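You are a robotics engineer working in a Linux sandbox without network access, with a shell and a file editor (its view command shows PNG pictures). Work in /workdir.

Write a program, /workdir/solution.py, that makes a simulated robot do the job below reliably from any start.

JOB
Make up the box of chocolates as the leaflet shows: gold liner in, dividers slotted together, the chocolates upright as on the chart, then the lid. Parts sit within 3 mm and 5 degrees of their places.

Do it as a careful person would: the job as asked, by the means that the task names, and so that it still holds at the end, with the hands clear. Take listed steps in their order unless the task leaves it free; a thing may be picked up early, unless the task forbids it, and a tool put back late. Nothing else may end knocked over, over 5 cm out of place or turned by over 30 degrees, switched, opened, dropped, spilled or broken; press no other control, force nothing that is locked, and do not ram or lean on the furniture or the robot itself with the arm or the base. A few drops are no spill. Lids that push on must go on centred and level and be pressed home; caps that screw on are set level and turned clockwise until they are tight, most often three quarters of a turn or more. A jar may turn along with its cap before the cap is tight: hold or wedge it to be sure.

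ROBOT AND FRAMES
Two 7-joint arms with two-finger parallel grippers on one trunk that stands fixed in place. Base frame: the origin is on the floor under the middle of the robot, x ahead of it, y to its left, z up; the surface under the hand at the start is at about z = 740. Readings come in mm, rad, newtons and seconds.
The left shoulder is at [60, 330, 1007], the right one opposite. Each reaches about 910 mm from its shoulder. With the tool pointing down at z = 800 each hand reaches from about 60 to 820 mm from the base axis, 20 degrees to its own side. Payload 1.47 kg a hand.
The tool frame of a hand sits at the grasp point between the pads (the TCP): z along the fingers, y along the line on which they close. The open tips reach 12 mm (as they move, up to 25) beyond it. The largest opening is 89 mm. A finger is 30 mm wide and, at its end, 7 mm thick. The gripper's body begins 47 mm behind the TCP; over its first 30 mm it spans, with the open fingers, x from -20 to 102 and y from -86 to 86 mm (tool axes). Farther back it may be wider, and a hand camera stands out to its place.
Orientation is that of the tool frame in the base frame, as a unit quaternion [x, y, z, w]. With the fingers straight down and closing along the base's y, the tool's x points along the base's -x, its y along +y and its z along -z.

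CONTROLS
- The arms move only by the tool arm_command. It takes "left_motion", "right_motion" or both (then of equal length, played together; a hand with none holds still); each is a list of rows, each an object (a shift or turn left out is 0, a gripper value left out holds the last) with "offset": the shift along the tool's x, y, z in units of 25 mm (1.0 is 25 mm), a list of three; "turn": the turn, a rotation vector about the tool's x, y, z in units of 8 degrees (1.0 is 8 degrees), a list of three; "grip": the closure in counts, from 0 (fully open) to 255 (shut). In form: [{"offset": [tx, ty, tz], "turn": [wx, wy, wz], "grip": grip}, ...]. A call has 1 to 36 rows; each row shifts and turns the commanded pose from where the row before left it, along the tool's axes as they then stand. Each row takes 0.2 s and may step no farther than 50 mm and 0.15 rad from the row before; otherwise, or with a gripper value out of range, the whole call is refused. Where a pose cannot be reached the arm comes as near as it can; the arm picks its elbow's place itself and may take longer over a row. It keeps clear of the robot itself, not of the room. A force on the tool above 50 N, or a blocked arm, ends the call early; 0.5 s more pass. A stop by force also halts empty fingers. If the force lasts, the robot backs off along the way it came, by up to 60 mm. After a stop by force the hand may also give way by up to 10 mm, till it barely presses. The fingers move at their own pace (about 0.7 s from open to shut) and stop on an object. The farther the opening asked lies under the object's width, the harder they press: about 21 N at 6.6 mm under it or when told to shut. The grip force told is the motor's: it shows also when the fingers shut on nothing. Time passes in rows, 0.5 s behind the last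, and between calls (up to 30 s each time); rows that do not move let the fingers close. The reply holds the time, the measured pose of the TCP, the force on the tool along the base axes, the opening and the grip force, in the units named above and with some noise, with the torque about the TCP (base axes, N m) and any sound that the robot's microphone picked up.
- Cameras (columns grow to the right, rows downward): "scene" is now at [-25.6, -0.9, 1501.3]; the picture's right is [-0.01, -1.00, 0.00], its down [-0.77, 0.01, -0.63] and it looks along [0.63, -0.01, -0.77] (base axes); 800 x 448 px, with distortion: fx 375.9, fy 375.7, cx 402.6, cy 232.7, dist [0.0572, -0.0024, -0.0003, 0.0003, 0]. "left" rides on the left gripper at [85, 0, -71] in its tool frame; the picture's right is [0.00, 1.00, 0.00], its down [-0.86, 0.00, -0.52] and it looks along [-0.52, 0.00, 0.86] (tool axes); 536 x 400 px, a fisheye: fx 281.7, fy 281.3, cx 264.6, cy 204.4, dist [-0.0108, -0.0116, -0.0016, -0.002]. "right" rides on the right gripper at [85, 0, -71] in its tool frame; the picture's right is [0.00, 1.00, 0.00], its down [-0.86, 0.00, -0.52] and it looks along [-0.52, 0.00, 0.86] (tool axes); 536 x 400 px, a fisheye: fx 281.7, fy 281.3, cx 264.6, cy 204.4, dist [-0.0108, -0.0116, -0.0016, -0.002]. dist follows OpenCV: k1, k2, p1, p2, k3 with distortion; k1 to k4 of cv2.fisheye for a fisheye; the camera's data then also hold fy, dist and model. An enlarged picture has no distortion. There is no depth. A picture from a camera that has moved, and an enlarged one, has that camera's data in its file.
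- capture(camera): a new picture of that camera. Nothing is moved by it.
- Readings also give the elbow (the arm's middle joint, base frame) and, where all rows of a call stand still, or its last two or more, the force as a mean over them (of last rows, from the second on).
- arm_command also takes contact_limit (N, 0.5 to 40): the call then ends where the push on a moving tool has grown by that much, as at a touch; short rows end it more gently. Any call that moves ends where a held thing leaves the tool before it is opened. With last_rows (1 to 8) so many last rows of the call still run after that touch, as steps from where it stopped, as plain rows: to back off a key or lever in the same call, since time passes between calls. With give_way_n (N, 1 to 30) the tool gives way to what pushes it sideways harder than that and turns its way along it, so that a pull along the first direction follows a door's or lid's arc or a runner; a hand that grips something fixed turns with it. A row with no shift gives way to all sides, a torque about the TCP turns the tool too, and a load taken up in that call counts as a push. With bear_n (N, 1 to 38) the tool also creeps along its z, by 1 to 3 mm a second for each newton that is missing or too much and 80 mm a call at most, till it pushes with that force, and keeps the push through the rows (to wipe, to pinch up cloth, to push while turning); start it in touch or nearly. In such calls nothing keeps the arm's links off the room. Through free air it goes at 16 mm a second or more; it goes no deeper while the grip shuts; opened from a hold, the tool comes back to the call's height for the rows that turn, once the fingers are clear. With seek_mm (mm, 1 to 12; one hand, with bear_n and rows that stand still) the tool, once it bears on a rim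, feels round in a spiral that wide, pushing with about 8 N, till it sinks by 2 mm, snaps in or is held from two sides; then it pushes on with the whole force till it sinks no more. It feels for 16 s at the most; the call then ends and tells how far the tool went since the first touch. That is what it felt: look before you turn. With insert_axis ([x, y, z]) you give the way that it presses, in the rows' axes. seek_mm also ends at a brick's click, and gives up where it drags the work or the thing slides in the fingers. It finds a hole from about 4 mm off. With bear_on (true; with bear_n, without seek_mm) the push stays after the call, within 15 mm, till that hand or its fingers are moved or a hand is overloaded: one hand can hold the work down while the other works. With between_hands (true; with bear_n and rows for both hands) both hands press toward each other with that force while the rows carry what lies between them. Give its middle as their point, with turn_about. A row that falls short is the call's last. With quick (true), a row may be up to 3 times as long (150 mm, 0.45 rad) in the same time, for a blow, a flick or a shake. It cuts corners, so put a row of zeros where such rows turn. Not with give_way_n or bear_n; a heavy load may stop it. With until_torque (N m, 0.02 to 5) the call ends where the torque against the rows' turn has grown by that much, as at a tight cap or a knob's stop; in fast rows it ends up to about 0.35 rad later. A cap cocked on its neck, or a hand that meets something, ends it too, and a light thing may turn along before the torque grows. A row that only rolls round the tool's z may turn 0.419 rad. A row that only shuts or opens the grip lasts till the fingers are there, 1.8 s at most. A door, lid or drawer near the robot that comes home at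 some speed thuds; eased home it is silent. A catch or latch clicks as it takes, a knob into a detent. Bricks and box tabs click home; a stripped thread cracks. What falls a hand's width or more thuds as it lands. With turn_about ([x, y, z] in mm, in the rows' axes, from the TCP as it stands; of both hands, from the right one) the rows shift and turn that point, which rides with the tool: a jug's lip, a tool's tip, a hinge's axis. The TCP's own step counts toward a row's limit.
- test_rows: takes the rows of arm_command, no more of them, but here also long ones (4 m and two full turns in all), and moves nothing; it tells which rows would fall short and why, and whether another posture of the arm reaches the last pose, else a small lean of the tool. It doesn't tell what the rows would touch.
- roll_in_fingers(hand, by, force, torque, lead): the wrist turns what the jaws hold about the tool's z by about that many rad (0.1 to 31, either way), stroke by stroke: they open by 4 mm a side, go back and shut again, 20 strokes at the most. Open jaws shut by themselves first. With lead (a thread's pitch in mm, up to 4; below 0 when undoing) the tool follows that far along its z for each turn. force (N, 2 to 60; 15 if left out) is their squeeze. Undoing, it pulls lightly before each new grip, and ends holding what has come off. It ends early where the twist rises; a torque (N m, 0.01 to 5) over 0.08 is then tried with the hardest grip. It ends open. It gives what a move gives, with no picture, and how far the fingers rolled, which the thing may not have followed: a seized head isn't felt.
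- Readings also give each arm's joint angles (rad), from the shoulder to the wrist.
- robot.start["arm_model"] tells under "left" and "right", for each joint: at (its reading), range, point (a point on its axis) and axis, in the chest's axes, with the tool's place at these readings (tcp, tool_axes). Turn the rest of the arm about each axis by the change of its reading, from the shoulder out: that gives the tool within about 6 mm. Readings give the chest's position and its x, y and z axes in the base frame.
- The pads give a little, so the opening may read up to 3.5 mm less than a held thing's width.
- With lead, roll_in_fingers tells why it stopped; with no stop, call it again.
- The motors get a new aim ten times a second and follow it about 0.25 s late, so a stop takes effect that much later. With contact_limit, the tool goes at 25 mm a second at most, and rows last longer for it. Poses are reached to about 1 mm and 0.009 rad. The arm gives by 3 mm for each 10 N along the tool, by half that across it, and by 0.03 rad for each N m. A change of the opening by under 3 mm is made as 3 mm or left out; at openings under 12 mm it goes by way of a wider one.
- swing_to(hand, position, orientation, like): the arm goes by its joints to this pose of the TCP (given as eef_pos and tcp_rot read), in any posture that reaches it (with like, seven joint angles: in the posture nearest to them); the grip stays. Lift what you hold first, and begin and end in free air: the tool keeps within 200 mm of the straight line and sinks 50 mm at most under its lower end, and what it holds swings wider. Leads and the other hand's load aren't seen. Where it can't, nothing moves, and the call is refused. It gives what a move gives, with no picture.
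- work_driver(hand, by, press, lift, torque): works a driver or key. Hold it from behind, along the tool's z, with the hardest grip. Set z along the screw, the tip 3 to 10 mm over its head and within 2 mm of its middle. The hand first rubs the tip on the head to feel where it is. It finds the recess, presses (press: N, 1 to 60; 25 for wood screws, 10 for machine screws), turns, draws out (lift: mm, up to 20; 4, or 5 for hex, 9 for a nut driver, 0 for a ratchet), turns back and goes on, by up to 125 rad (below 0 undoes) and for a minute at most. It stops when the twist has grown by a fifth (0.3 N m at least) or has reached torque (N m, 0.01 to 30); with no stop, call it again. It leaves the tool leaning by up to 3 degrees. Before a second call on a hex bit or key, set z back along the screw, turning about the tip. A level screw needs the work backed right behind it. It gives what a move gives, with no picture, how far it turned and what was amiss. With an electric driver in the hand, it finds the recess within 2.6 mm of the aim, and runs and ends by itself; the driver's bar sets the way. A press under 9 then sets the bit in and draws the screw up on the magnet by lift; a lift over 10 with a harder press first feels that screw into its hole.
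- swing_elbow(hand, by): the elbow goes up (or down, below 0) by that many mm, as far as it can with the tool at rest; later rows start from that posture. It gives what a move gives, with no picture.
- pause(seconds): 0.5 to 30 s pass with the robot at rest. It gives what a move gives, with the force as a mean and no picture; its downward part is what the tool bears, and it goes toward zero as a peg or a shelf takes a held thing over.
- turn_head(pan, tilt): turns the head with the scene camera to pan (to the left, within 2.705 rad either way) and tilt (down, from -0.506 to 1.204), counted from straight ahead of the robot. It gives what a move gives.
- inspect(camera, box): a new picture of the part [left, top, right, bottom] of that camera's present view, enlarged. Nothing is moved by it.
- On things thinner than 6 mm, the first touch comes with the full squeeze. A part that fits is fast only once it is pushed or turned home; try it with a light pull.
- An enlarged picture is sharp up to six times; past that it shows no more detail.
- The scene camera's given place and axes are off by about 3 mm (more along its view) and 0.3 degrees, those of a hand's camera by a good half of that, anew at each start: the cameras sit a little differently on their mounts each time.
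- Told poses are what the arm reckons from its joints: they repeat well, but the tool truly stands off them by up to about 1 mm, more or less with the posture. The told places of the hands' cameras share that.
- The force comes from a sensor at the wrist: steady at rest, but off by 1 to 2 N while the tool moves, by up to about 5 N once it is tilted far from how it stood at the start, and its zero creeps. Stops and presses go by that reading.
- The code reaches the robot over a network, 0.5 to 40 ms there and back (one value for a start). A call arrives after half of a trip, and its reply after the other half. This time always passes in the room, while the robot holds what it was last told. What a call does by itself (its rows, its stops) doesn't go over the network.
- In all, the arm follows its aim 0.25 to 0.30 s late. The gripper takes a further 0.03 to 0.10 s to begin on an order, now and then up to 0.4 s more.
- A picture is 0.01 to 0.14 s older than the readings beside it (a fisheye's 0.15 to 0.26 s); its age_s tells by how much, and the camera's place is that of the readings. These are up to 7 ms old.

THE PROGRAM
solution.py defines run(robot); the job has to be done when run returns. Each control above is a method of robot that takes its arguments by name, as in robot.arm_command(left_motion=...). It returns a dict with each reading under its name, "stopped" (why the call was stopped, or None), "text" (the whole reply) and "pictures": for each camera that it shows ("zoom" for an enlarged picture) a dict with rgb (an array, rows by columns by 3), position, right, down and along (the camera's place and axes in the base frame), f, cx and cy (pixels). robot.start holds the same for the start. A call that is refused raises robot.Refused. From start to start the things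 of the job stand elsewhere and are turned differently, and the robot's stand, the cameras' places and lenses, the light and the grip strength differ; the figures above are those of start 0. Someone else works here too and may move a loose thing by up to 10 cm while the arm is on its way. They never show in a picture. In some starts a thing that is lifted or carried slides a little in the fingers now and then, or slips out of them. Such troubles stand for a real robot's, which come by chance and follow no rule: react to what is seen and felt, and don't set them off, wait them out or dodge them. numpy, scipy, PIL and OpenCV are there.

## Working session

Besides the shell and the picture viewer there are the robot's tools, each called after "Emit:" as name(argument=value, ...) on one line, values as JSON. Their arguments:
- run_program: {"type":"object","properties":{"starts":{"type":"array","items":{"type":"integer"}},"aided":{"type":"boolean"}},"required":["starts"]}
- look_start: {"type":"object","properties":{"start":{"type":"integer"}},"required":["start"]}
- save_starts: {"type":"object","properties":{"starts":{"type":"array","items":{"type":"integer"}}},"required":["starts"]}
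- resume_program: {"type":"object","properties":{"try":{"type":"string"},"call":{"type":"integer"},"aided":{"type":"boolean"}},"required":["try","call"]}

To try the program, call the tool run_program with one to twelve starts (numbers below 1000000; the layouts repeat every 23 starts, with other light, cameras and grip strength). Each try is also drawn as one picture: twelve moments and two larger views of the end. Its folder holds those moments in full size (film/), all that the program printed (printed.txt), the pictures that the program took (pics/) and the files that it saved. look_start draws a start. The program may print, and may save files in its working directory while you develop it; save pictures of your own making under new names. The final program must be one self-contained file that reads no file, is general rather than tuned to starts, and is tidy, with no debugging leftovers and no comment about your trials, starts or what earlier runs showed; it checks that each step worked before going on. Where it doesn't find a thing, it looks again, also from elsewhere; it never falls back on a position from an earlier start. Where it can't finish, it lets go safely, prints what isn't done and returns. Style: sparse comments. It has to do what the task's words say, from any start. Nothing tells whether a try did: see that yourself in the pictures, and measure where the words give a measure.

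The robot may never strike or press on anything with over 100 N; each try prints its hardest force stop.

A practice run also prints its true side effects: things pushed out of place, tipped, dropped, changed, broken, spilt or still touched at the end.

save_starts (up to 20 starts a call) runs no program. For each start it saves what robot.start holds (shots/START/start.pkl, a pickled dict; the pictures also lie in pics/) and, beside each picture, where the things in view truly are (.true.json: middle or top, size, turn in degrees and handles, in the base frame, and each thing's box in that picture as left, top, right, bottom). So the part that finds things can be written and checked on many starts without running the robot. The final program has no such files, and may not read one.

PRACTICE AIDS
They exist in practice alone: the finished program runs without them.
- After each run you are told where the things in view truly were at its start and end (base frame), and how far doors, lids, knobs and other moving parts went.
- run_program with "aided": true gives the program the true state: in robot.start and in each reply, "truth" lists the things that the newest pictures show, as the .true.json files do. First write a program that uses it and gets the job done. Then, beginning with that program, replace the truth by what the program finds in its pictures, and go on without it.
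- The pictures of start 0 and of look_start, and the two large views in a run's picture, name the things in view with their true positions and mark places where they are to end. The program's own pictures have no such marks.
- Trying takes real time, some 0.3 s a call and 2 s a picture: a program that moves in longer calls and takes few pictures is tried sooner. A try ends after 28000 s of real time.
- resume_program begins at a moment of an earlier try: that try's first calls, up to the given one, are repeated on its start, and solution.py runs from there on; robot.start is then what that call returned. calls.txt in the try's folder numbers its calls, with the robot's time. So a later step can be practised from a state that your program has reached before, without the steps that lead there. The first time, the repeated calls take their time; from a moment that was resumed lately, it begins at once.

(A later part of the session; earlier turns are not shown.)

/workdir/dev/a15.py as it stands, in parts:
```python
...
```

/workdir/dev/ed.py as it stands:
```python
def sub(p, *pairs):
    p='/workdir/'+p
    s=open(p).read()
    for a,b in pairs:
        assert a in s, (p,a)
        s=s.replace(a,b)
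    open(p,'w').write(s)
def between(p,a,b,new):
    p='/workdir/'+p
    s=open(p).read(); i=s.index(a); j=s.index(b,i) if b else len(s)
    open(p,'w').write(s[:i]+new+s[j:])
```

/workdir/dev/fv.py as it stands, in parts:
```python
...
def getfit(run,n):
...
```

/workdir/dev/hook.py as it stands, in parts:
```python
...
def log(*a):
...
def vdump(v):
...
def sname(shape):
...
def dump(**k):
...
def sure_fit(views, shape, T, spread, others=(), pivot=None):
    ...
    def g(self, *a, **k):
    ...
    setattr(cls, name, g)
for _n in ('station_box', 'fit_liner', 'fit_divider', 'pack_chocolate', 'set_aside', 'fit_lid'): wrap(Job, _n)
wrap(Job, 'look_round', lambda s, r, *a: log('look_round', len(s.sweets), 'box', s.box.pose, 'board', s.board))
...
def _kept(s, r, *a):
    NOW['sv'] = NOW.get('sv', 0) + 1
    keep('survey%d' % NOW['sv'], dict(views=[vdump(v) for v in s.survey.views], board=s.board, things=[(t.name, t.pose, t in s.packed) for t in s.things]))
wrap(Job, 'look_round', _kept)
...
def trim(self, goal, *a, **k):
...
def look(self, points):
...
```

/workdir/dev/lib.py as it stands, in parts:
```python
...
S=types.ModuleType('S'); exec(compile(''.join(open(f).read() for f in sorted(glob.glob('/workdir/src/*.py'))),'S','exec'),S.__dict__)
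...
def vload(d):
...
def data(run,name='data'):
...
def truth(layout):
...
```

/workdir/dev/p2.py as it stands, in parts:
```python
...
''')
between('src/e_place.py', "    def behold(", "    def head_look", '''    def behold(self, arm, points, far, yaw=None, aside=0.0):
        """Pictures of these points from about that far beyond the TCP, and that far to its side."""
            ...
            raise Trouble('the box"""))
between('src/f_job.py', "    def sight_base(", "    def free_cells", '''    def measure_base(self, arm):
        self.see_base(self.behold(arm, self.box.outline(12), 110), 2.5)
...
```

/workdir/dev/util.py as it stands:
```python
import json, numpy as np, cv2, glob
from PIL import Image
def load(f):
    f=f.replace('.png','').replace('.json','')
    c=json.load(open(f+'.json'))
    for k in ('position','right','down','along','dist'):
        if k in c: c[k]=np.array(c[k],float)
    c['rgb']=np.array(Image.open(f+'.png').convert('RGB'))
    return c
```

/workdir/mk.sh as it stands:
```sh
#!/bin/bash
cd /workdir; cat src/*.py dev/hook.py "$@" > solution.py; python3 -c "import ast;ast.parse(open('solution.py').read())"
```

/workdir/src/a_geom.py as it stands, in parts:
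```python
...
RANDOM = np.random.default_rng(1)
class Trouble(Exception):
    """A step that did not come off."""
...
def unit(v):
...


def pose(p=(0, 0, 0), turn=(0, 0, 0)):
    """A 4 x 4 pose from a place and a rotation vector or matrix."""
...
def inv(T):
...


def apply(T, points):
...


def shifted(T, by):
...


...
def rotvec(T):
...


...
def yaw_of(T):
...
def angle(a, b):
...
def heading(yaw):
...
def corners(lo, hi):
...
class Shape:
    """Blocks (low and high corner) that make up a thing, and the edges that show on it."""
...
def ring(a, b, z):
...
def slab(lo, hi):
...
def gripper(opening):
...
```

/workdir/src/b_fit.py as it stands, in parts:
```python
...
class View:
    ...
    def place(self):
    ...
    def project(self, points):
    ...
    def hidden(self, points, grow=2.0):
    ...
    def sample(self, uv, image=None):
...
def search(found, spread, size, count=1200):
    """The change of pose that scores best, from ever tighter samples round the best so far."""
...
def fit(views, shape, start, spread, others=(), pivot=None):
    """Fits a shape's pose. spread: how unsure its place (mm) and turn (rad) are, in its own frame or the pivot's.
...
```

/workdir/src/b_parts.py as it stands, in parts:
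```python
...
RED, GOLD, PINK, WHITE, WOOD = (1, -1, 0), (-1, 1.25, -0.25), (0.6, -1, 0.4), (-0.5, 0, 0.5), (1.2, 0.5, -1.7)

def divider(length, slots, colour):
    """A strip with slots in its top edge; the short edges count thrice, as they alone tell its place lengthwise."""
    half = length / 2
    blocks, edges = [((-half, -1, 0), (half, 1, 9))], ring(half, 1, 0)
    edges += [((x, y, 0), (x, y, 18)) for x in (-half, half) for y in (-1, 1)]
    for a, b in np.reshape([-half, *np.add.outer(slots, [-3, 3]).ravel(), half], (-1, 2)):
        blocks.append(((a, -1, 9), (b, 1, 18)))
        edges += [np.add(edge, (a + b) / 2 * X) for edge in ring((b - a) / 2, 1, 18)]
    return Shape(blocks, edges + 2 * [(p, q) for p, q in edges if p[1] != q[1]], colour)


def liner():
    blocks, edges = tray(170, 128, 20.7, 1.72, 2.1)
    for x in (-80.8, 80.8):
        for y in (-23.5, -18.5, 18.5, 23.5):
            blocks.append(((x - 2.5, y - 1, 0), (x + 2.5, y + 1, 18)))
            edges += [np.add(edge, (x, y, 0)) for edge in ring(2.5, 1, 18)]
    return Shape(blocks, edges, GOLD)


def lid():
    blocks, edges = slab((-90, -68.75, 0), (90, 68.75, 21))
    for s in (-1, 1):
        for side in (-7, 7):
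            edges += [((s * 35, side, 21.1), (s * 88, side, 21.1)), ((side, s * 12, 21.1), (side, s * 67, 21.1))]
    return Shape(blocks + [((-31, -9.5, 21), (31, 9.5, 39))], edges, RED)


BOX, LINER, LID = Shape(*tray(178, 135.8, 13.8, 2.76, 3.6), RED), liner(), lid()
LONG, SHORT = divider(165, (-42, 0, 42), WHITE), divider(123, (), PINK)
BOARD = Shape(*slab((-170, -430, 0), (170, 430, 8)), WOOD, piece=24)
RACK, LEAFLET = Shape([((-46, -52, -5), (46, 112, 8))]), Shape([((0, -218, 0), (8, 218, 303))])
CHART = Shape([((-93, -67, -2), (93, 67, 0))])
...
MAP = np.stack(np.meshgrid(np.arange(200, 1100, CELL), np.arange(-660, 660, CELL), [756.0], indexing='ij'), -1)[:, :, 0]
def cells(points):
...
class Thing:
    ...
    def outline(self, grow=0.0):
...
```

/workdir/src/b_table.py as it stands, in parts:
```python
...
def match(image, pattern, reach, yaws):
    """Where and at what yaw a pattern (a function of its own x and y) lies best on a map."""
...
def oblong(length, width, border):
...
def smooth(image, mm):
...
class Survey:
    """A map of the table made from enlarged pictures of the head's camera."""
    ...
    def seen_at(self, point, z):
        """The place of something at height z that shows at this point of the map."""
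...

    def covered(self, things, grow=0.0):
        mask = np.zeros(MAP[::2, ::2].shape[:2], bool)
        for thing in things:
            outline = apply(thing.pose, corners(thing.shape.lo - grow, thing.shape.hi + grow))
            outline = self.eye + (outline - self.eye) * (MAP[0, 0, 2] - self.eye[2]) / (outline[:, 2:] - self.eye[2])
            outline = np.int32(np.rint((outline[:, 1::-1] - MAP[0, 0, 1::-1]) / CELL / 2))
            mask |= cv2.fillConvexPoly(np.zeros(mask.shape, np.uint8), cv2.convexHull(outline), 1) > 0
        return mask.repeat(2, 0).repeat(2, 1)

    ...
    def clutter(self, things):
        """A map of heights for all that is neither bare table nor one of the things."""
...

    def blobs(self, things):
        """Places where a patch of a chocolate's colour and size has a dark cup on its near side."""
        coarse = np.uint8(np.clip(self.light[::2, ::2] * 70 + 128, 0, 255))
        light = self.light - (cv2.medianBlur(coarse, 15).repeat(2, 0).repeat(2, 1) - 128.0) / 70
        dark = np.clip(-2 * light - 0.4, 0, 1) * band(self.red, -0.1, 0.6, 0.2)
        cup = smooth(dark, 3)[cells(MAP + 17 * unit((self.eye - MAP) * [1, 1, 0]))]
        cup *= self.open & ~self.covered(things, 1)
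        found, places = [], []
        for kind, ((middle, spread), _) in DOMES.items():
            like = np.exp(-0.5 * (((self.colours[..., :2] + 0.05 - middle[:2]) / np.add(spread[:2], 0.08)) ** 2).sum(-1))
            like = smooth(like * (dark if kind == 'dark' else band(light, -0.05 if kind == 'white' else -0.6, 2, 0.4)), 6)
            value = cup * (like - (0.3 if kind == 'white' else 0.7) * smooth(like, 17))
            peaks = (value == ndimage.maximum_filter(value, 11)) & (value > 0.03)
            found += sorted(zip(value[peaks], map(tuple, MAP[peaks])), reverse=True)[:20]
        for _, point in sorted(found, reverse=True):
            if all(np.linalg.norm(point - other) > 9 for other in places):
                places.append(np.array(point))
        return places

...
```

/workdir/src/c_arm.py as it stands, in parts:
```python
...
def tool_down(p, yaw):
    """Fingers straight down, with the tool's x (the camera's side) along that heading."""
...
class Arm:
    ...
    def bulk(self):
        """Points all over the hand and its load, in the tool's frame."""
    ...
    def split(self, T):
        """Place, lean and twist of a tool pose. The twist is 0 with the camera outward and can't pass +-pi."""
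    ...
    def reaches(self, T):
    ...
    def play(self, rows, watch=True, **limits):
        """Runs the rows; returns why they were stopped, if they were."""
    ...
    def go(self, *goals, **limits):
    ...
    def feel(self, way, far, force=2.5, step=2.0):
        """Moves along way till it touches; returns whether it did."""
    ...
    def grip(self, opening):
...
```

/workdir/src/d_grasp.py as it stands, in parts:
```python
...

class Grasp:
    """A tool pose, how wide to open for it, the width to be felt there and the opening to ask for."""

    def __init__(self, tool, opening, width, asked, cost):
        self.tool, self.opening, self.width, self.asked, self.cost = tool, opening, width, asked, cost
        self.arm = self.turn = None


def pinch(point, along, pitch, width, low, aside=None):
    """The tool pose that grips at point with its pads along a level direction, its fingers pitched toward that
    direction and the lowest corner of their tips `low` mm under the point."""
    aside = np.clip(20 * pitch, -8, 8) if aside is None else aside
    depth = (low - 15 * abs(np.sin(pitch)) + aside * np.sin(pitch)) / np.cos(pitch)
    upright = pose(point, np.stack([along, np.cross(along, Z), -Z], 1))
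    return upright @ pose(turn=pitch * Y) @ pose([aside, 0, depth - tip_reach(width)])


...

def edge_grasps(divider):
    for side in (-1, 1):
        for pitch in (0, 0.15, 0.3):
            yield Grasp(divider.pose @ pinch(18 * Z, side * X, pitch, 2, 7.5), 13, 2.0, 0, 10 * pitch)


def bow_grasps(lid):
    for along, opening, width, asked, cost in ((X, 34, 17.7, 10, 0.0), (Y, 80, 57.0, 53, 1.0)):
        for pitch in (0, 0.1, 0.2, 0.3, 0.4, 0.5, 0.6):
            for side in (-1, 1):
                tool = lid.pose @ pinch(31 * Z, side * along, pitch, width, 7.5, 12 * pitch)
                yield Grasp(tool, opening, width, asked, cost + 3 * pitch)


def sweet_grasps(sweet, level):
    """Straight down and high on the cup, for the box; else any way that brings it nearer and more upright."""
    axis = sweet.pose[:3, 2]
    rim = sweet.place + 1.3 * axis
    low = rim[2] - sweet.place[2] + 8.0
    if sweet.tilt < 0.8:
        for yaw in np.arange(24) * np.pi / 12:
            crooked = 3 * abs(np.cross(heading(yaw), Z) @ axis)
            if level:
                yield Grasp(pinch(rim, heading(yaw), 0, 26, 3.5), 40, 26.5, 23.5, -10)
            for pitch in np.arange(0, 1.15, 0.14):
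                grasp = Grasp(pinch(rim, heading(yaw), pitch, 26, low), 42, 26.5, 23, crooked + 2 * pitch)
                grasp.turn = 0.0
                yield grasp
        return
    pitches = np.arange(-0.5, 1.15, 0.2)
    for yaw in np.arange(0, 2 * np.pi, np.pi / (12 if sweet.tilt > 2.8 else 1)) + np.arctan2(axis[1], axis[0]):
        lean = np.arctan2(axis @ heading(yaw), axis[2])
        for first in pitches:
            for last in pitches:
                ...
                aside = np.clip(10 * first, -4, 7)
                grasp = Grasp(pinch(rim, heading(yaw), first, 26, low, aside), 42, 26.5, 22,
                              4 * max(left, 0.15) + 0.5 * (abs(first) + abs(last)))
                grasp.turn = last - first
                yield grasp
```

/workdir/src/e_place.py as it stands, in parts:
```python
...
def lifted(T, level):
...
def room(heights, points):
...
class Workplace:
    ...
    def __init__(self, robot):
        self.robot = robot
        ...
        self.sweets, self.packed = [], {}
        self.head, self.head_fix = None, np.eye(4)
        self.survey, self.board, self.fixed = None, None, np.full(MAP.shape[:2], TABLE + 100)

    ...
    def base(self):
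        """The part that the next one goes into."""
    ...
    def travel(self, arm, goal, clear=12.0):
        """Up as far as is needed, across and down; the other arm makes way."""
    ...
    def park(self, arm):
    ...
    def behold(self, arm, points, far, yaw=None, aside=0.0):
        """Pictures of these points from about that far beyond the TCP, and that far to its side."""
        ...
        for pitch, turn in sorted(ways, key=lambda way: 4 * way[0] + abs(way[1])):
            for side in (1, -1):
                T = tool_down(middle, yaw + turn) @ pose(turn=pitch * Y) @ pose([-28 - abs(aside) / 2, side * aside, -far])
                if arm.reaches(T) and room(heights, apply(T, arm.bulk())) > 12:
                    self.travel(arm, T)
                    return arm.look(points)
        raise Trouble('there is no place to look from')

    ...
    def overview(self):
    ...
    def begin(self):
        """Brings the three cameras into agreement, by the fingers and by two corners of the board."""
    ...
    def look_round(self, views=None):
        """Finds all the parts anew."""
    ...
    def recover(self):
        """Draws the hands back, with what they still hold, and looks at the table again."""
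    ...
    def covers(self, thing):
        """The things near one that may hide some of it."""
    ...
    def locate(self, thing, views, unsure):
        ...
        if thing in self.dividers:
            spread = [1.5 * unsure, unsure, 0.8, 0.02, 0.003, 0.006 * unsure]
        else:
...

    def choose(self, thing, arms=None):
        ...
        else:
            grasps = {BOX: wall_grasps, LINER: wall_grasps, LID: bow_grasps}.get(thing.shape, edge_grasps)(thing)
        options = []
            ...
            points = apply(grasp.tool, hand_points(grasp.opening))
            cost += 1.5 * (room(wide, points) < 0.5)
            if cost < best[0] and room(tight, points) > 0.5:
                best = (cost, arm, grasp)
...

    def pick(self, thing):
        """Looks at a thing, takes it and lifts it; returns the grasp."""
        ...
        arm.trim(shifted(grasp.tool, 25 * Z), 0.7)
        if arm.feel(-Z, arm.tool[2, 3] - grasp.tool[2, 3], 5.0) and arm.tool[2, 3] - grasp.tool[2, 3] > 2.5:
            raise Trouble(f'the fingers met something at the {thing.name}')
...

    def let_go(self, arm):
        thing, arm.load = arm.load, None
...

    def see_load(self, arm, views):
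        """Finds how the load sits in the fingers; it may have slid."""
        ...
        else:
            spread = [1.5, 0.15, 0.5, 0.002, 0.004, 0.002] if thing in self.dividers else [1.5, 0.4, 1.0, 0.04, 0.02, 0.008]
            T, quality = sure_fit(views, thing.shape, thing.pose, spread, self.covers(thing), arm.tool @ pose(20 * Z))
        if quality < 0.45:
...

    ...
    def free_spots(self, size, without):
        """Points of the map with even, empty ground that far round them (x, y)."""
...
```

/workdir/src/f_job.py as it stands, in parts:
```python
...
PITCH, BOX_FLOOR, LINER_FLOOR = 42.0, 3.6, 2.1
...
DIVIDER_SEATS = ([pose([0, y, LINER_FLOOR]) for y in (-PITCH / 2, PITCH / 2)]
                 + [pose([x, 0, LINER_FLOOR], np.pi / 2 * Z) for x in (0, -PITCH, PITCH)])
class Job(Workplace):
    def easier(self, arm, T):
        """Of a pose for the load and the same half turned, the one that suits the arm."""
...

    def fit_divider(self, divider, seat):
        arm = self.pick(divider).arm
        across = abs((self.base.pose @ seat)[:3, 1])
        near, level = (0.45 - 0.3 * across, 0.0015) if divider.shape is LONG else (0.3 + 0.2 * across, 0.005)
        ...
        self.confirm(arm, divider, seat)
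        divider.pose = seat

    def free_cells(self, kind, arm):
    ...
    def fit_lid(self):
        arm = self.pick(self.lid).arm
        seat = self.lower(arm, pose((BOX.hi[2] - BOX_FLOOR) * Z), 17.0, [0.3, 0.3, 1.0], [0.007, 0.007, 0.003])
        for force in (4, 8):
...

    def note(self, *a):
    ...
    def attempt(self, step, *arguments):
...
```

View /workdir/dev/m1.png

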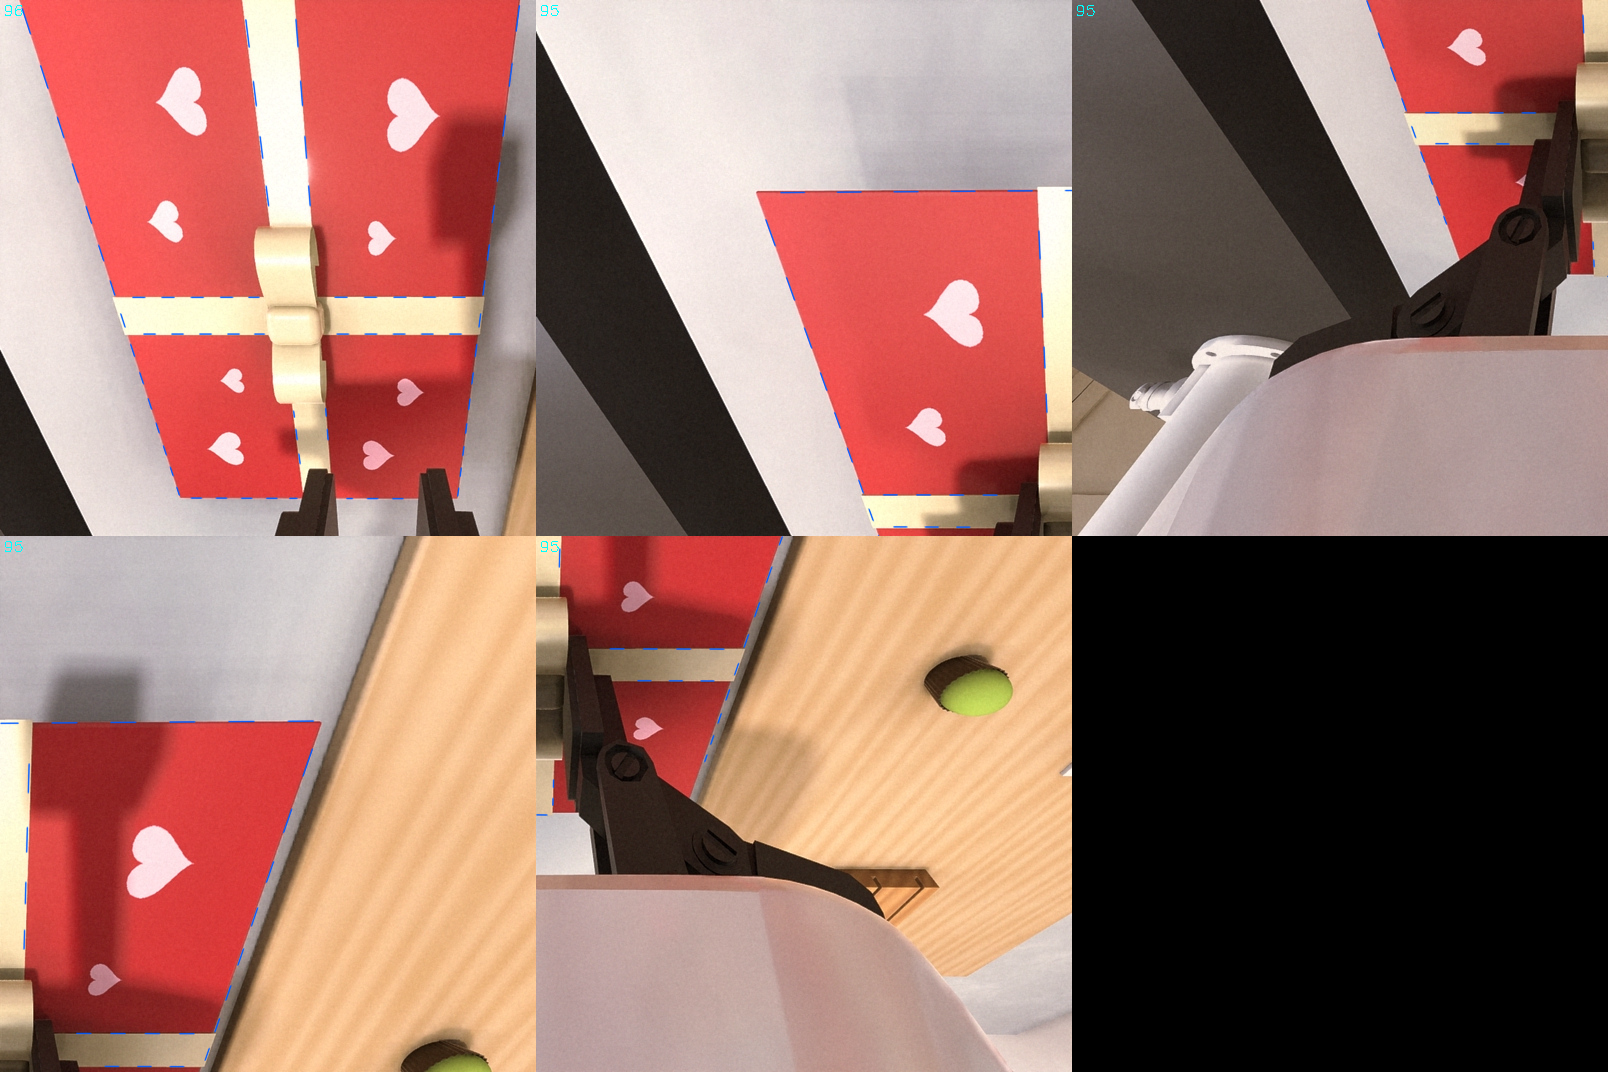

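```bash
cd /workdir/dev && cat > q3.py <<'EOF'
from fv import *
import re
def lid(a,b,h=21):
    blocks, edges = S.slab((-a, -b, 0), (a, b, h))
    for s in (-1, 1):
        for side in (-7, 7):
            edges += [((s * 35, side, h+.1), (s * 88, side, h+.1)), ((side, s * 12, h+.1), (side, s * 67, h+.1))]
    return S.Shape(blocks + [((-31, -9.5, h), (31, 9.5, 39))], edges, S.RED)
res={}
for d in sorted(glob.glob('../runs/02[56]_*')):
    ns=[re.search(r'#(\d+)',l).group(1) for l in open(d+'/log.txt') if 'locate LID' in l][:2]+[re.search(r'#(\d+)',l).group(1) for l in open(d+'/log.txt') if 'confirm LID' in l]
    for a,b in ((90,68.75),(89,68),(89,67.9)):
        r=[]
        for n in ns:
            f=getfit(d.split('/')[-1],n); T,q=S.fit(f['views'],lid(a,b),f['result'][0],[1,1,2.5,.002,.002,.005]); r.append((T[2,3],f['views'][0].place[2]-T[2,3],q))
        if r and a==90 or r and b==68: print(d[-12:],a,np.round(r,2).tolist())
EOF
python3 q3.py | awk 'NR%2{a=$0;next}{$1="";print a, $0}'
```

```text
025_start104 90 [[746.87, 213.79, 0.98], [746.55, 168.01, 0.94]]  89 [[749.04, 211.62, 0.96], [747.98, 166.58, 0.96]]
025_start105 90 [[746.38, 215.77, 0.96], [746.5, 177.16, 0.9]]  89 [[748.47, 213.68, 0.96], [748.18, 175.49, 0.95]]
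025_start107 90 [[745.76, 223.84, 0.96], [745.61, 193.33, 0.94]]  89 [[747.98, 221.62, 0.96], [747.51, 191.43, 0.94]]
025_start108 90 [[746.34, 215.26, 0.96], [747.07, 179.24, 0.94]]  89 [[748.54, 213.07, 0.96], [748.82, 177.49, 0.96]]
025_start112 90 [[746.61, 213.64, 0.96], [746.89, 166.75, 0.94]]  89 [[748.8, 211.45, 0.95], [748.75, 164.88, 0.94]]
025_start113 90 [[747.11, 214.62, 0.96], [746.02, 192.68, 0.94]]  89 [[749.25, 212.48, 0.96], [747.87, 190.82, 0.94]]
025_start114 90 [[746.55, 213.53, 0.97], [747.79, 174.54, 0.94]]  89 [[748.7, 211.38, 0.97], [749.49, 172.84, 0.93]]
025_start115 90 [[746.18, 214.51, 0.96], [746.89, 175.55, 0.9]]  89 [[748.22, 212.48, 0.96], [748.68, 173.76, 0.98]]
026_start104 90 [[746.64, 214.47, 0.96], [746.35, 168.39, 0.96], [751.26, 178.67, 0.91]]  89 [[748.77, 212.34, 0.98], [747.9, 166.83, 0.96], [752.96, 176.97, 0.97]]
026_start113 90 [[747.74, 215.62, 0.96], [745.91, 193.68, 0.94], [751.22, 175.53, 0.86]]  89 [[749.91, 213.44, 0.96], [747.84, 191.76, 0.96], [752.98, 173.77, 0.97]]
```

```bash
cd /workdir/dev && python3 -c "
from lib import *
print([t for t in truth(19) if 'divider' in t['name']][0]); print([t for t in truth(19) if 'box' in t['name']][0])"
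cat > q4.py <<'EOF'
from lib import *
ims=[]
for run,n in (('025_start114',2),('025_start105',6),('025_start109',9)):
    d=data(run,'survey%d'%n); s=S.Survey([vload(v) for v in d['views']])
    im=s.rgb[50:330,100:400][::-1,::-1]; ims.append(cv2.resize(np.uint8(np.clip(im,0,255)),None,fx=1.7,fy=1.7))
cv2.imwrite('m1.png',np.hstack(ims)[...,::-1])
EOF
python3 q4.py
```

```text
{'name': 'long divider', 'centre': [720.0, -280.0, 762.0], 'size': [165.0, 2.0, 18.0], 'yaw': -90.0, 'tilt': 0, 'foot_top_z': [753.0, 771.0], 'box': [1, 257, 43, 272]}
{'name': 'red box bottom', 'centre': [544.0, -52.0, 753.0], 'size': [178.0, 136.0, 13.0], 'yaw': 174.0, 'tilt': 4, 'foot_top_z': [740.0, 765.0], 'box': [19, 133, 100, 247]}
```

View /workdir/dev/m1.png

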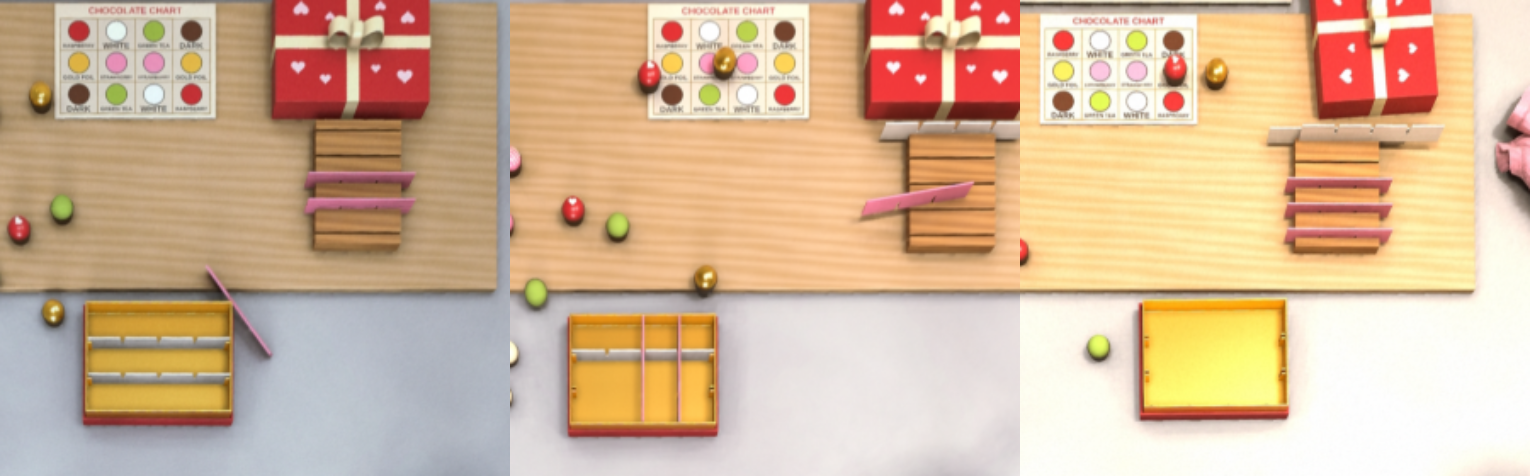

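```bash
cd /workdir/dev && cat > p3.py <<'EOF'
from ed import *
between('src/b_parts.py', "def divider(", "def liner", '''def divider(length, slots, colour, flip=False):
    """A strip with slots in its top or (flip) bottom edge. Its short edges count thrice: they alone place it lengthwise."""
    half = length / 2
    blocks, edges = [((-half, -1, 0), (half, 1, 9))], ring(half, 1, 0)
    edges += [((x, y, 0), (x, y, 18)) for x in (-half, half) for y in (-1, 1)]
    edges += [((x + side, y, 9), (x + side, y, 15)) for x in slots for side in (-1.5, 1.5) for y in (-1, 1)]
    for a, b in np.reshape([-half, *np.add.outer(slots, [-1.5, 1.5]).ravel(), half], (-1, 2)):
        blocks.append(((a, -1, 9), (b, 1, 15)))
        a, b = a + 1.5 * (a > -half), b - 1.5 * (b < half)
        blocks.append(((a, -1, 15), (b, 1, 18)))
        edges += [np.add(edge, (a + b) / 2 * X) for edge in ring((b - a) / 2, 1, 18)]
    edges += 2 * [(p, q) for p, q in edges if p[1] != q[1]]
    T = OVER if flip else np.eye(4)
    shape = Shape(np.sort(apply(T, blocks), 1), apply(T, edges), colour)
    shape.slots = apply(T, [(x, 0, z) for x in slots for z in (12, 14, 16)])
    return shape


''')
sub('src/b_parts.py', ("divider(123, (), PINK)", "divider(123, (-21, 21), PINK, True)"),
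 ("def divider(", "OVER = pose(18 * Z, np.pi * X)\n\n\ndef divider("), ("\n\n\nOVER = pose", "\nOVER = pose"),
 ("slab((-90, -68.75, 0), (90, 68.75, 21))", "slab((-89, -68, 0), (89, 68, 21))"), ("(46, 112, 8))", "(46, 112, 7))"))
open('/workdir/src/b_parts.py','a').write('''

def fit_strip(views, shape, middle, yaw, others):
    """Fits a divider that stands, leans or lies near this line, and tells its edges apart by the slots."""
    fits = []
    for roll, rise in ((0, 0), (np.pi / 2, -8), (0.8, -2), (-0.8, -2)):
        for _ in range(4):
            T = pose(middle + rise * Z, yaw * Z) @ pose(RANDOM.normal(size=3) * [4, 4, 3], roll * X)
            T = fit(views, shape, T @ pose(-9 * Z), [5, 4, 4, 0.3, 0.05, 0.05], others, T)[0]
            fits.append(fit(views, shape, T, [3, 1, 1, 0.1, 0.01, 0.01], others, T @ pose(9 * Z)))

    def slotted(T):
        contrast = 0.0
        for view in views:
            points = apply(T, shape.slots + 5 * X * [[[-1]], [[0]], [[1]]])
            left, slot, right = np.log(view.sample(view.project(points)) + 12)
            seen = view.inside(view.project(points[1])) & ~view.hidden(points[1])
            contrast += seen @ np.minimum(*[np.linalg.norm(slot - side, axis=1) for side in (left, right)])
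        return contrast

    T = max(fits, key=lambda result: result[1])[0]
    T = max((T, T @ OVER), key=slotted)
    return fit(views, shape, T, [2, 0.5, 0.5, 0.05, 0.005, 0.005], others, T @ pose(9 * Z))
''')
sub('src/b_table.py', ("    def blobs(self, things):", '''    def changes(self, before, length, gone):
        """Places and yaws of strips where the map differs from an earlier one, other than by the thing that is gone."""
        change = np.log(self.rgb + 12) - np.log(before.rgb + 12)
        change = np.minimum(np.linalg.norm(change - smooth(change, 25), axis=-1), 0.25) * self.open * ~self.covered([gone], 1)
        for _ in range(3):
            point, yaw, score = match(change, oblong(length, 12, 10), 96, np.radians(np.arange(0, 180, 3)))
            yield point, yaw, score
            change *= ~self.covered([Thing(Shape([((-length / 2, -9, 0), (length / 2, 9, 1))]), pose(point, yaw * Z))])

    def blobs(self, things):'''))
between('src/d_grasp.py', "class Grasp:", "def pinch", '''class Grasp:
    """A tool pose, how wide to open for it, the width to be felt there and the opening to ask for.
    With sink, the finger tips are meant to end on the ground, up to so far short of the pose."""

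    def __init__(self, tool, opening, width, asked, cost, sink=0.0, turn=None):
        self.tool, self.opening, self.width, self.asked, self.cost = tool, opening, width, asked, cost
        self.sink, self.turn, self.arm = sink, turn, None


''')
between('src/d_grasp.py', "def edge_grasps(", "def bow_grasps", '''def face_grasps(T):
    """By its faces at the top edge of a divider, where the fingers will find room in the box."""
    for x in (0, -42, 42):
        for side in (-1, 1):
            for pitch in (0, 0.15, 0.3):
                yield Grasp(T @ pinch(np.array([x, 0, 18]), side * X, pitch, 2, 7.5), 13, 2.0, 0, 10 * pitch + abs(x) / 20)


def strip_grasps(divider):
    """A divider that doesn't stand the right way up is taken from above, across whatever width it offers."""
    T = divider.pose
    if T[2, 2] > 0.9:
        yield from face_grasps(T)
    across = unit(np.cross(Z, T[:3, 0]))
    frame = pose(divider.middle, np.stack([T[:3, 0], across, np.cross(T[:3, 0], across)], 1))
    width, height = abs(frame[:3, 1:3].T @ T[:3, 1:3]) @ [2, 18]
    low, sink = (0.0, 0.0) if width < 10 else (height / 2 + 1, 2.8)
    for x in np.linspace(-1, 1, 11) * (divider.shape.hi[0] + 2):
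        for side in (-1, 1):
            for pitch in (0, 0.15, 0.3):
                for spare in (12, 5):
                    cost = 6 + 10 * pitch + abs(abs(x) - 45) / 20 + (spare < 10) + 2 * (abs(x) > divider.shape.hi[0])
                    yield Grasp(frame @ pinch(x * X, side * X, pitch, width, low), max(width + spare, 13), width, 0, cost, sink, 0.0)


''')
sub('src/d_grasp.py', ("""                grasp = Grasp(pinch(rim, heading(yaw), pitch, 26, low), 42, 26.5, 23, crooked + 2 * pitch)
                grasp.turn = 0.0
                yield grasp
""", """                yield Grasp(pinch(rim, heading(yaw), pitch, 26, low), 42, 26.5, 23, crooked + 2 * pitch, turn=0.0)
"""), ("""                grasp = Grasp(pinch(rim, heading(yaw), first, 26, low, aside), 42, 26.5, 22,
                              4 * max(left, 0.15) + 0.5 * (abs(first) + abs(last)))
                grasp.turn = last - first
                yield grasp
""", """                cost = 4 * max(left, 0.15) + 0.5 * (abs(first) + abs(last))
                yield Grasp(pinch(rim, heading(yaw), first, 26, low, aside), 42, 26.5, 22, cost, turn=last - first)
"""))
sub('src/e_place.py', (".get(thing.shape, edge_grasps)", ".get(thing.shape, strip_grasps)"),
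 ("cost += 1.5 * (room(wide, points) < 0.5)", "cost += 1.5 * (room(wide, points) < 0.5 - grasp.sink)"),
 ("room(tight, points) > 0.5:", "room(tight, points) > 0.5 - grasp.sink:"),
 ("spread = [1.5 * unsure, unsure, 0.8, 0.02, 0.003, 0.006 * unsure]", "spread = [1.5 * unsure, unsure, 0.8, 0.02, 0.003, 0.006 * unsure] if thing.tilt < 0.1 else [1.5, 1, 1, 0.05, 0.008, 0.008]"))
between('src/e_place.py', "        if arm.feel(-Z, arm.tool[2, 3] - grasp.tool[2, 3], 5.0)", "    def let_go", '''        arm.feel(-Z, arm.tool[2, 3] - grasp.tool[2, 3], 2.5 if grasp.sink else 5.0)
        if arm.tool[2, 3] - grasp.tool[2, 3] > 2.5 + grasp.sink / 2:
            raise Trouble(f'the fingers met something at the {thing.name}')
        self.close_on(arm, thing, grasp)
        arm.go(shifted(arm.tool, 20 * Z))
        return grasp

    def close_on(self, arm, thing, grasp):
        arm.grip(grasp.asked)
        least = 1.0 if thing in self.dividers else max(0.5 * grasp.width, grasp.asked + 1)
        if not least < arm.opening < 1.1 * grasp.width + 1.5 + grasp.sink:
            raise Trouble(f'the {thing.name} is not in the fingers')
        miss = inv(arm.tool) @ grasp.tool
        arm.hold = pose(miss[:3, 3] * [1, 0, 1], rotvec(miss) * Y) @ inv(grasp.tool) @ thing.pose
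        arm.load, arm.grasp, arm.width = thing, grasp, arm.opening

''')
sub('src/f_job.py', ("""    def fit_divider(self, divider, seat):
        arm = self.pick(divider).arm
""", '''    def seek(self, divider):
        """Finds a divider that has strayed, by what has changed on the table since it stood in the rack."""
        before, gone = self.before
        divider.pose = None
        lines = list(self.survey.changes(before, 2 * divider.shape.hi[0], gone))
        lines.append((self.survey.on_map(gone.middle), yaw_of(gone.pose), 0.07))
        for point, yaw, score in sorted(lines, key=lambda line: -line[2]):
            along = np.outer(np.linspace(-1, 1, 41), heading(yaw) * divider.shape.hi[0])
            middle = self.survey.seen_at(point, np.percentile(self.heights(0)[cells(point + along)], 70) + 9)
            points = apply(pose(middle, yaw * Z), corners(divider.shape.lo - 25, divider.shape.hi + 20))
            arm = min(self.arms, key=lambda arm: np.linalg.norm(arm.shoulder - middle))
            views = [view for aside in (60, -60) for view in self.behold(arm, points, 110, yaw, aside)]
            T, quality = fit_strip(views, divider.shape, middle, yaw, self.covers(Thing(divider.shape, pose(middle))))
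            self.note('seek', middle, np.degrees(yaw), score, T @ pose(9 * Z), np.degrees(angle(T[:3, 2], Z)), quality)
            if quality > 0.8:
                divider.pose = T
                self.fixed = self.survey.clutter(self.things)
                return
        raise Trouble(f"the {divider.name} doesn't show")

    def hand_over(self, giver):
        """The other hand takes a divider that is held by its long edges; the hands lean toward each other."""
        divider, taker = giver.load, next(arm for arm in self.arms if arm is not giver)
        self.see_load(giver, giver.look(divider.outline(8)))
        grasps = [g for g in face_grasps(np.eye(4)) if abs(g.tool[0, 3] - inv(giver.hold)[0, 3]) > 37 and g.tool[2, 2] < -0.999]
        spots, far = self.free_spots((20, 20), divider)
        heights, options = self.heights(12), []
        for spot in spots[np.argsort(far + 2 * np.maximum(450 - spots[:, 0], 0))[:600:100]]:
            for yaw in np.add.outer([0, np.pi], [-0.5, 0, 0.5]).ravel():
                T = pose(spot, yaw * Z) @ pose(turn=np.pi / 4 * giver.sign * np.sign(np.cos(yaw)) * X)
                for grasp in grasps:
                    tools = {giver: T @ inv(giver.hold), taker: T @ grasp.tool}
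                    rise = 20 - min(room(heights, apply(tool, arm.bulk())) for arm, tool in tools.items())
                    tools = {arm: shifted(tool, rise * Z) for arm, tool in tools.items()}
                    if all(arm.reaches(tool) and arm.sign * tool[1, 2] < -0.3 for arm, tool in tools.items()):
                        cost = grasp.cost + rise / 30 + sum(abs(arm.split(tool)[6]) for arm, tool in tools.items())
                        options.append((cost, len(options), tools[giver], grasp))
        if not options:
            raise Trouble('there is no room to pass the divider on')
        _, _, tool, grasp = min(options)
        self.travel(giver, tool)
        inside = grasp.tool
        taker.grip(20)
        taker.go(divider.pose @ inside @ pose(-150 * Z))
        views = []
        for step in ([-20, 0, -70], [0, 0, -45]):
            taker.go(divider.pose @ inside @ pose(step))
            views += taker.look(divider.outline(8))
        hand = [(gripper(giver.opening), giver.tool, 1.0)]
        T, quality = sure_fit(views, divider.shape, divider.pose, [1.5, 1, 1, 0.05, 0.01, 0.01], hand)
        self.note('hand over', inv(divider.pose) @ T, quality, giver.split(giver.tool)[3:], taker.split(taker.tool)[3:])
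        divider.pose = T if quality > 0.7 else divider.pose
        grasp.tool, grasp.arm = divider.pose @ inside, taker
        taker.go(grasp.tool @ pose(-15 * Z))
        taker.trim(grasp.tool @ pose(-15 * Z), 0.5)
        taker.feel(taker.tool[:3, 2], 15, 3.0)
        self.close_on(taker, divider, grasp)
        giver.load = None
        giver.grip(30)
        giver.go(giver.tool @ pose(-120 * Z))
        return taker

    def lay_flat(self, arm):
        """Lets a divider that is held askew fall on its face, on even ground."""
        divider = arm.load
        spots, far = self.free_spots((45, 105), divider)
        heights = self.heights(10)
        for spot in spots[np.argsort(far)[::20]]:
            for yaw in (-np.pi / 2, np.pi / 2):
                T = tool_down([0, 0, 0], yaw) @ pose(turn=0.55 * (arm.opening < 6) * X)
                T = shifted(T, spot - apply(T @ arm.hold, 9 * Z))
                T = shifted(T, (3 - room(heights, apply(T, arm.bulk()))) * Z)
                if arm.reaches(T) and apply(T @ arm.hold, 9 * Z)[2] < spot[2] + 22:
                    self.travel(arm, T)
                    arm.load = None
                    arm.grip(40)
                    return arm.go(shifted(arm.tool, 40 * Z))
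        raise Trouble('there is no room to lay the divider down')

    def take_divider(self, divider):
        """Returns the arm that holds the divider upright by its top edge."""
        if self.before is None:
            self.before = Survey(self.overview()), Thing(divider.shape, divider.pose)
        elif not any(arm.load for arm in self.arms):
            self.seek(divider)
        grasp = self.pick(divider)
        if grasp.turn is None:
            return grasp.arm
        if grasp.arm.opening > 15.5:
            return self.hand_over(grasp.arm)
        self.lay_flat(grasp.arm)
        self.look_round()
        return self.take_divider(divider)

    def fit_divider(self, divider, seat):
        arm = self.take_divider(divider)
'''), ("""        divider.pose = seat
""", """        divider.pose, self.before = seat, None
"""), ("pose((BOX.hi[2] - BOX_FLOOR) * Z)", "pose((13 - BOX_FLOOR) * Z)"))
sub('src/b_table.py', ("    def covered(self", '''    def on_map(self, point):
        return self.seen_at(point, MAP[0, 0, 2])

    def covered(self'''))
sub('src/e_place.py', ("        self.head, self.head_fix = None, np.eye(4)", "        self.head, self.head_fix, self.before = None, np.eye(4), None"),
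 ("""            for side in (1, -1):
                T = tool_down(middle, yaw + turn) @ pose(turn=pitch * Y) @ pose([-28 - abs(aside) / 2, side * aside, -far])
                if arm.reaches(T) and room(heights, apply(T, arm.bulk())) > 12:
                    self.travel(arm, T)
                    return arm.look(points)
""", """            for side in (1, -1):
                T = tool_down(middle, yaw + turn) @ pose(turn=pitch * Y) @ pose([-28 - abs(aside) / 2, side * aside, -far])
                if arm.reaches(T) and room(heights, apply(T, arm.bulk())) > 12:
                    self.travel(arm, T)
                    return arm.look(points)
"""),
 ("""            spread = [1.5, 0.15, 0.5, 0.002, 0.004, 0.002] if thing in self.dividers else [1.5, 0.4, 1.0, 0.04, 0.02, 0.008]
""", """            spread = [1.5, 0.4, 1.0, 0.04, 0.02, 0.008]
            if thing in self.dividers:
                spread = [1.5, 0.15, 0.5, 0.002, 0.004, 0.002] if arm.opening < 6 else [1.5, 0.2, 0.7, 0.04, 0.02, 0.002]
"""))
sub('dev/hook.py', ("for _n in ('station_box',", """_strip = fit_strip
def fit_strip(views, shape, middle, yaw, others):
    t0 = time.time(); r = _strip(views, shape, middle, yaw, others)
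    log('   fit', dump(views=[vdump(v) for v in views], shape=sname(shape), middle=middle, yaw=yaw, others=[(sname(s) or s.blocks, p, m) for s, p, m in others], result=r), 'strip', '%.0f s' % (time.time() - t0))
    return r
for _n in ('hand_over', 'lay_flat', 'station_box',"""),
("things=[(t.name", "before=s.before and ([vdump(v) for v in s.before[0].views], sname(s.before[1].shape), s.before[1].pose), things=[(t.name"))
EOF
python3 p3.py && cat > e21.py <<'EOF'

import random
R = random.Random(int(os.getcwd().split('start')[-1].split('_')[0]))
_lower = Job.lower
DROP = {'left': 0}
def lower(self, arm, seat, hover, near, level):
    if arm.load in self.dividers and DROP['left']:
        DROP['left'] -= 1
        goal = self.easier(arm, self.base.pose @ seat) @ pose((hover + 36) * Z) @ inv(arm.hold)
        rows = arm.rows([lifted(arm.tool, arm.tool[2, 3] + 15), goal], 30.0)
        k = R.choice([0, R.randrange(len(rows)), R.randrange(len(rows))])
        log('DROP at row', k, 'of', len(rows))
        if k == 0: arm.grip(8)
        else:
            rows[k]['grip'] = 200
            arm.play(rows[:k + 3])
    return _lower(self, arm, seat, hover, near, level)
Job.lower = lower
def work(self):
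    self.begin()
    self.attempt(self.station_box)
    self.attempt(self.fit_liner)
    for divider, seat in zip(self.dividers, DIVIDER_SEATS):
        DROP['left'] = 1
        try: self.attempt(self.fit_divider, divider, seat)
        except Trouble:
            log('GAVE UP'); self.before = None; self.recover()
    for arm in self.arms: self.park(arm)
Job.work = work
EOF
cd .. && ./mk.sh dev/e21.py
```

```text
(no output)
```

Emit:
run_program(starts=[104,113,111])

```text
start 104: the program ran to its end; ended at 1063 s after 763 calls; force stops 0; side effects: none; picture: runs/027_start104/film.png
truly, at the start (base frame, mm): red box bottom middle [438.0, -38.0, 752.0], turned -86.0 degrees; gold liner middle [737.0, 230.0, 758.0], turned -90.0 degrees; long divider middle [620.0, -280.0, 762.0], turned -90.0 degrees; long divider middle [650.0, -280.0, 762.0], turned -90.0 degrees; short divider middle [530.0, -280.0, 762.0], turned -90.0 degrees; short divider middle [560.0, -280.0, 762.0], turned -90.0 degrees; short divider middle [590.0, -280.0, 762.0], turned -90.0 degrees; raspberry chocolate middle [613.0, 205.0, 758.0], turned 133.0 degrees; white chocolate middle [363.0, 230.0, 750.0], turned -30.0 degrees; green tea chocolate middle [570.0, 46.0, 758.0], turned -106.0 degrees; dark chocolate middle [560.0, 375.0, 758.0], turned -90.0 degrees; gold foil chocolate middle [476.0, 86.0, 758.0], turned 36.0 degrees; strawberry chocolate middle [537.0, 242.0, 758.0], turned 118.0 degrees; strawberry chocolate middle [450.0, 239.0, 750.0], turned 178.0 degrees; gold foil chocolate middle [761.0, 70.0, 760.0], turned 156.0 degrees; dark chocolate middle [649.0, 380.0, 758.0], turned 83.0 degrees
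truly, at the end (base frame, mm): red box bottom middle [368.0, 1.0, 746.0], turned -90.0 degrees; gold liner middle [367.0, 1.0, 753.0], turned -90.0 degrees; long divider middle [540.0, -195.0, 757.0], turned -89.0 degrees; long divider middle [514.0, -190.0, 755.0], turned -95.0 degrees; short divider middle [611.0, -342.0, 759.0], turned -90.0 degrees; short divider middle [567.0, -280.0, 761.0], turned -89.0 degrees; short divider middle [367.0, 45.0, 755.0], turned -180.0 degrees; raspberry chocolate middle [613.0, 205.0, 758.0], turned 133.0 degrees; white chocolate middle [363.0, 230.0, 750.0], turned -30.0 degrees; green tea chocolate middle [570.0, 46.0, 758.0], turned -106.0 degrees; dark chocolate middle [560.0, 375.0, 758.0], turned -90.0 degrees; gold foil chocolate middle [476.0, 86.0, 758.0], turned 36.0 degrees; strawberry chocolate middle [537.0, 242.0, 758.0], turned 118.0 degrees; strawberry chocolate middle [450.0, 239.0, 750.0], turned 178.0 degrees; gold foil chocolate middle [761.0, 70.0, 760.0], turned 156.0 degrees; dark chocolate middle [649.0, 380.0, 758.0], turned 83.0 degrees

start 113: the program ran to its end; ended at 934 s after 603 calls; force stops 0; side effects: none; picture: runs/027_start113/film.png
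truly, at the start (base frame, mm): red box bottom middle [599.0, -77.0, 754.0], turned -29.0 degrees; gold liner middle [837.0, 180.0, 758.0], turned -90.0 degrees; long divider middle [720.0, -330.0, 762.0], turned -90.0 degrees; long divider middle [750.0, -330.0, 762.0], turned -90.0 degrees; short divider middle [630.0, -330.0, 762.0], turned -90.0 degrees; short divider middle [660.0, -330.0, 762.0], turned -90.0 degrees; short divider middle [690.0, -330.0, 762.0], turned -90.0 degrees; raspberry chocolate middle [612.0, 166.0, 758.0], turned -57.0 degrees; white chocolate middle [546.0, 214.0, 750.0], turned -10.0 degrees; green tea chocolate middle [563.0, 65.0, 754.0], turned 66.0 degrees; dark chocolate middle [606.0, 355.0, 758.0], turned 114.0 degrees; gold foil chocolate middle [621.0, 111.0, 758.0], turned -45.0 degrees; strawberry chocolate middle [657.0, 254.0, 758.0], turned 3.0 degrees; strawberry chocolate middle [607.0, 301.0, 758.0], turned 87.0 degrees; gold foil chocolate middle [863.0, -161.0, 760.0], turned -38.0 degrees; dark chocolate middle [797.0, 321.0, 758.0], turned 110.0 degrees
truly, at the end (base frame, mm): red box bottom middle [452.0, 1.0, 746.0], turned 90.0 degrees; gold liner middle [453.0, 2.0, 753.0], turned -90.0 degrees; long divider middle [539.0, -84.0, 746.0], turned 39.0 degrees; long divider middle [680.0, -238.0, 756.0], turned -47.0 degrees; short divider middle [502.0, -113.0, 745.0], turned -11.0 degrees; short divider middle [454.0, 2.0, 755.0], turned 180.0 degrees; short divider middle [649.0, -282.0, 761.0], turned -84.0 degrees; raspberry chocolate middle [612.0, 166.0, 758.0], turned -57.0 degrees; white chocolate middle [546.0, 214.0, 750.0], turned -10.0 degrees; green tea chocolate middle [562.0, 65.0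, 754.0], turned 66.0 degrees; dark chocolate middle [606.0, 355.0, 758.0], turned 114.0 degrees; gold foil chocolate middle [621.0, 111.0, 758.0], turned -45.0 degrees; strawberry chocolate middle [657.0, 254.0, 758.0], turned 3.0 degrees; strawberry chocolate middle [607.0, 301.0, 758.0], turned 87.0 degrees; gold foil chocolate middle [863.0, -161.0, 760.0], turned -38.0 degrees; dark chocolate middle [797.0, 321.0, 758.0], turned 110.0 degrees

start 111: the program ran to its end; ended at 914 s after 579 calls; force stops 0; side effects: none; picture: runs/027_start111/film.png
truly, at the start (base frame, mm): red box bottom middle [544.0, -52.0, 753.0], turned 174.0 degrees; gold liner middle [926.0, 276.0, 758.0], turned 178.0 degrees; long divider middle [720.0, -280.0, 762.0], turned -90.0 degrees; long divider middle [750.0, -280.0, 762.0], turned -90.0 degrees; short divider middle [630.0, -280.0, 762.0], turned -90.0 degrees; short divider middle [660.0, -280.0, 762.0], turned -90.0 degrees; short divider middle [690.0, -280.0, 762.0], turned -90.0 degrees; raspberry chocolate middle [595.0, 67.0, 758.0], turned 151.0 degrees; white chocolate middle [586.0, 294.0, 758.0], turned -76.0 degrees; green tea chocolate middle [703.0, 111.0, 758.0], turned 80.0 degrees; dark chocolate middle [625.0, 397.0, 758.0], turned 67.0 degrees; gold foil chocolate middle [702.0, 170.0, 758.0], turned 90.0 degrees; strawberry chocolate middle [639.0, 341.0, 758.0], turned -10.0 degrees; strawberry chocolate middle [708.0, 331.0, 758.0], turned 61.0 degrees; gold foil chocolate middle [790.0, -62.0, 760.0], turned -55.0 degrees; dark chocolate middle [764.0, 398.0, 758.0], turned -115.0 degrees
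truly, at the end (base frame, mm): red box bottom middle [452.0, -6.0, 746.0], turned -90.0 degrees; gold liner middle [452.0, -6.0, 753.0], turned 90.0 degrees; long divider middle [647.0, -192.0, 759.0], turned -94.0 degrees; long divider middle [656.0, -200.0, 758.0], turned -94.0 degrees; short divider middle [630.0, -280.0, 762.0], turned -90.0 degrees; short divider middle [599.0, -211.0, 757.0], turned -118.0 degrees; short divider middle [452.0, 37.0, 755.0], turned -180.0 degrees; raspberry chocolate middle [595.0, 67.0, 758.0], turned 151.0 degrees; white chocolate middle [586.0, 294.0, 758.0], turned -76.0 degrees; green tea chocolate middle [703.0, 111.0, 758.0], turned 80.0 degrees; dark chocolate middle [625.0, 397.0, 758.0], turned 67.0 degrees; gold foil chocolate middle [702.0, 170.0, 758.0], turned 90.0 degrees; strawberry chocolate middle [639.0, 341.0, 758.0], turned -10.0 degrees; strawberry chocolate middle [708.0, 331.0, 758.0], turned 61.0 degrees; gold foil chocolate middle [790.0, -62.0, 760.0], turned -55.0 degrees; dark chocolate middle [764.0, 398.0, 758.0], turned -115.0 degrees
```

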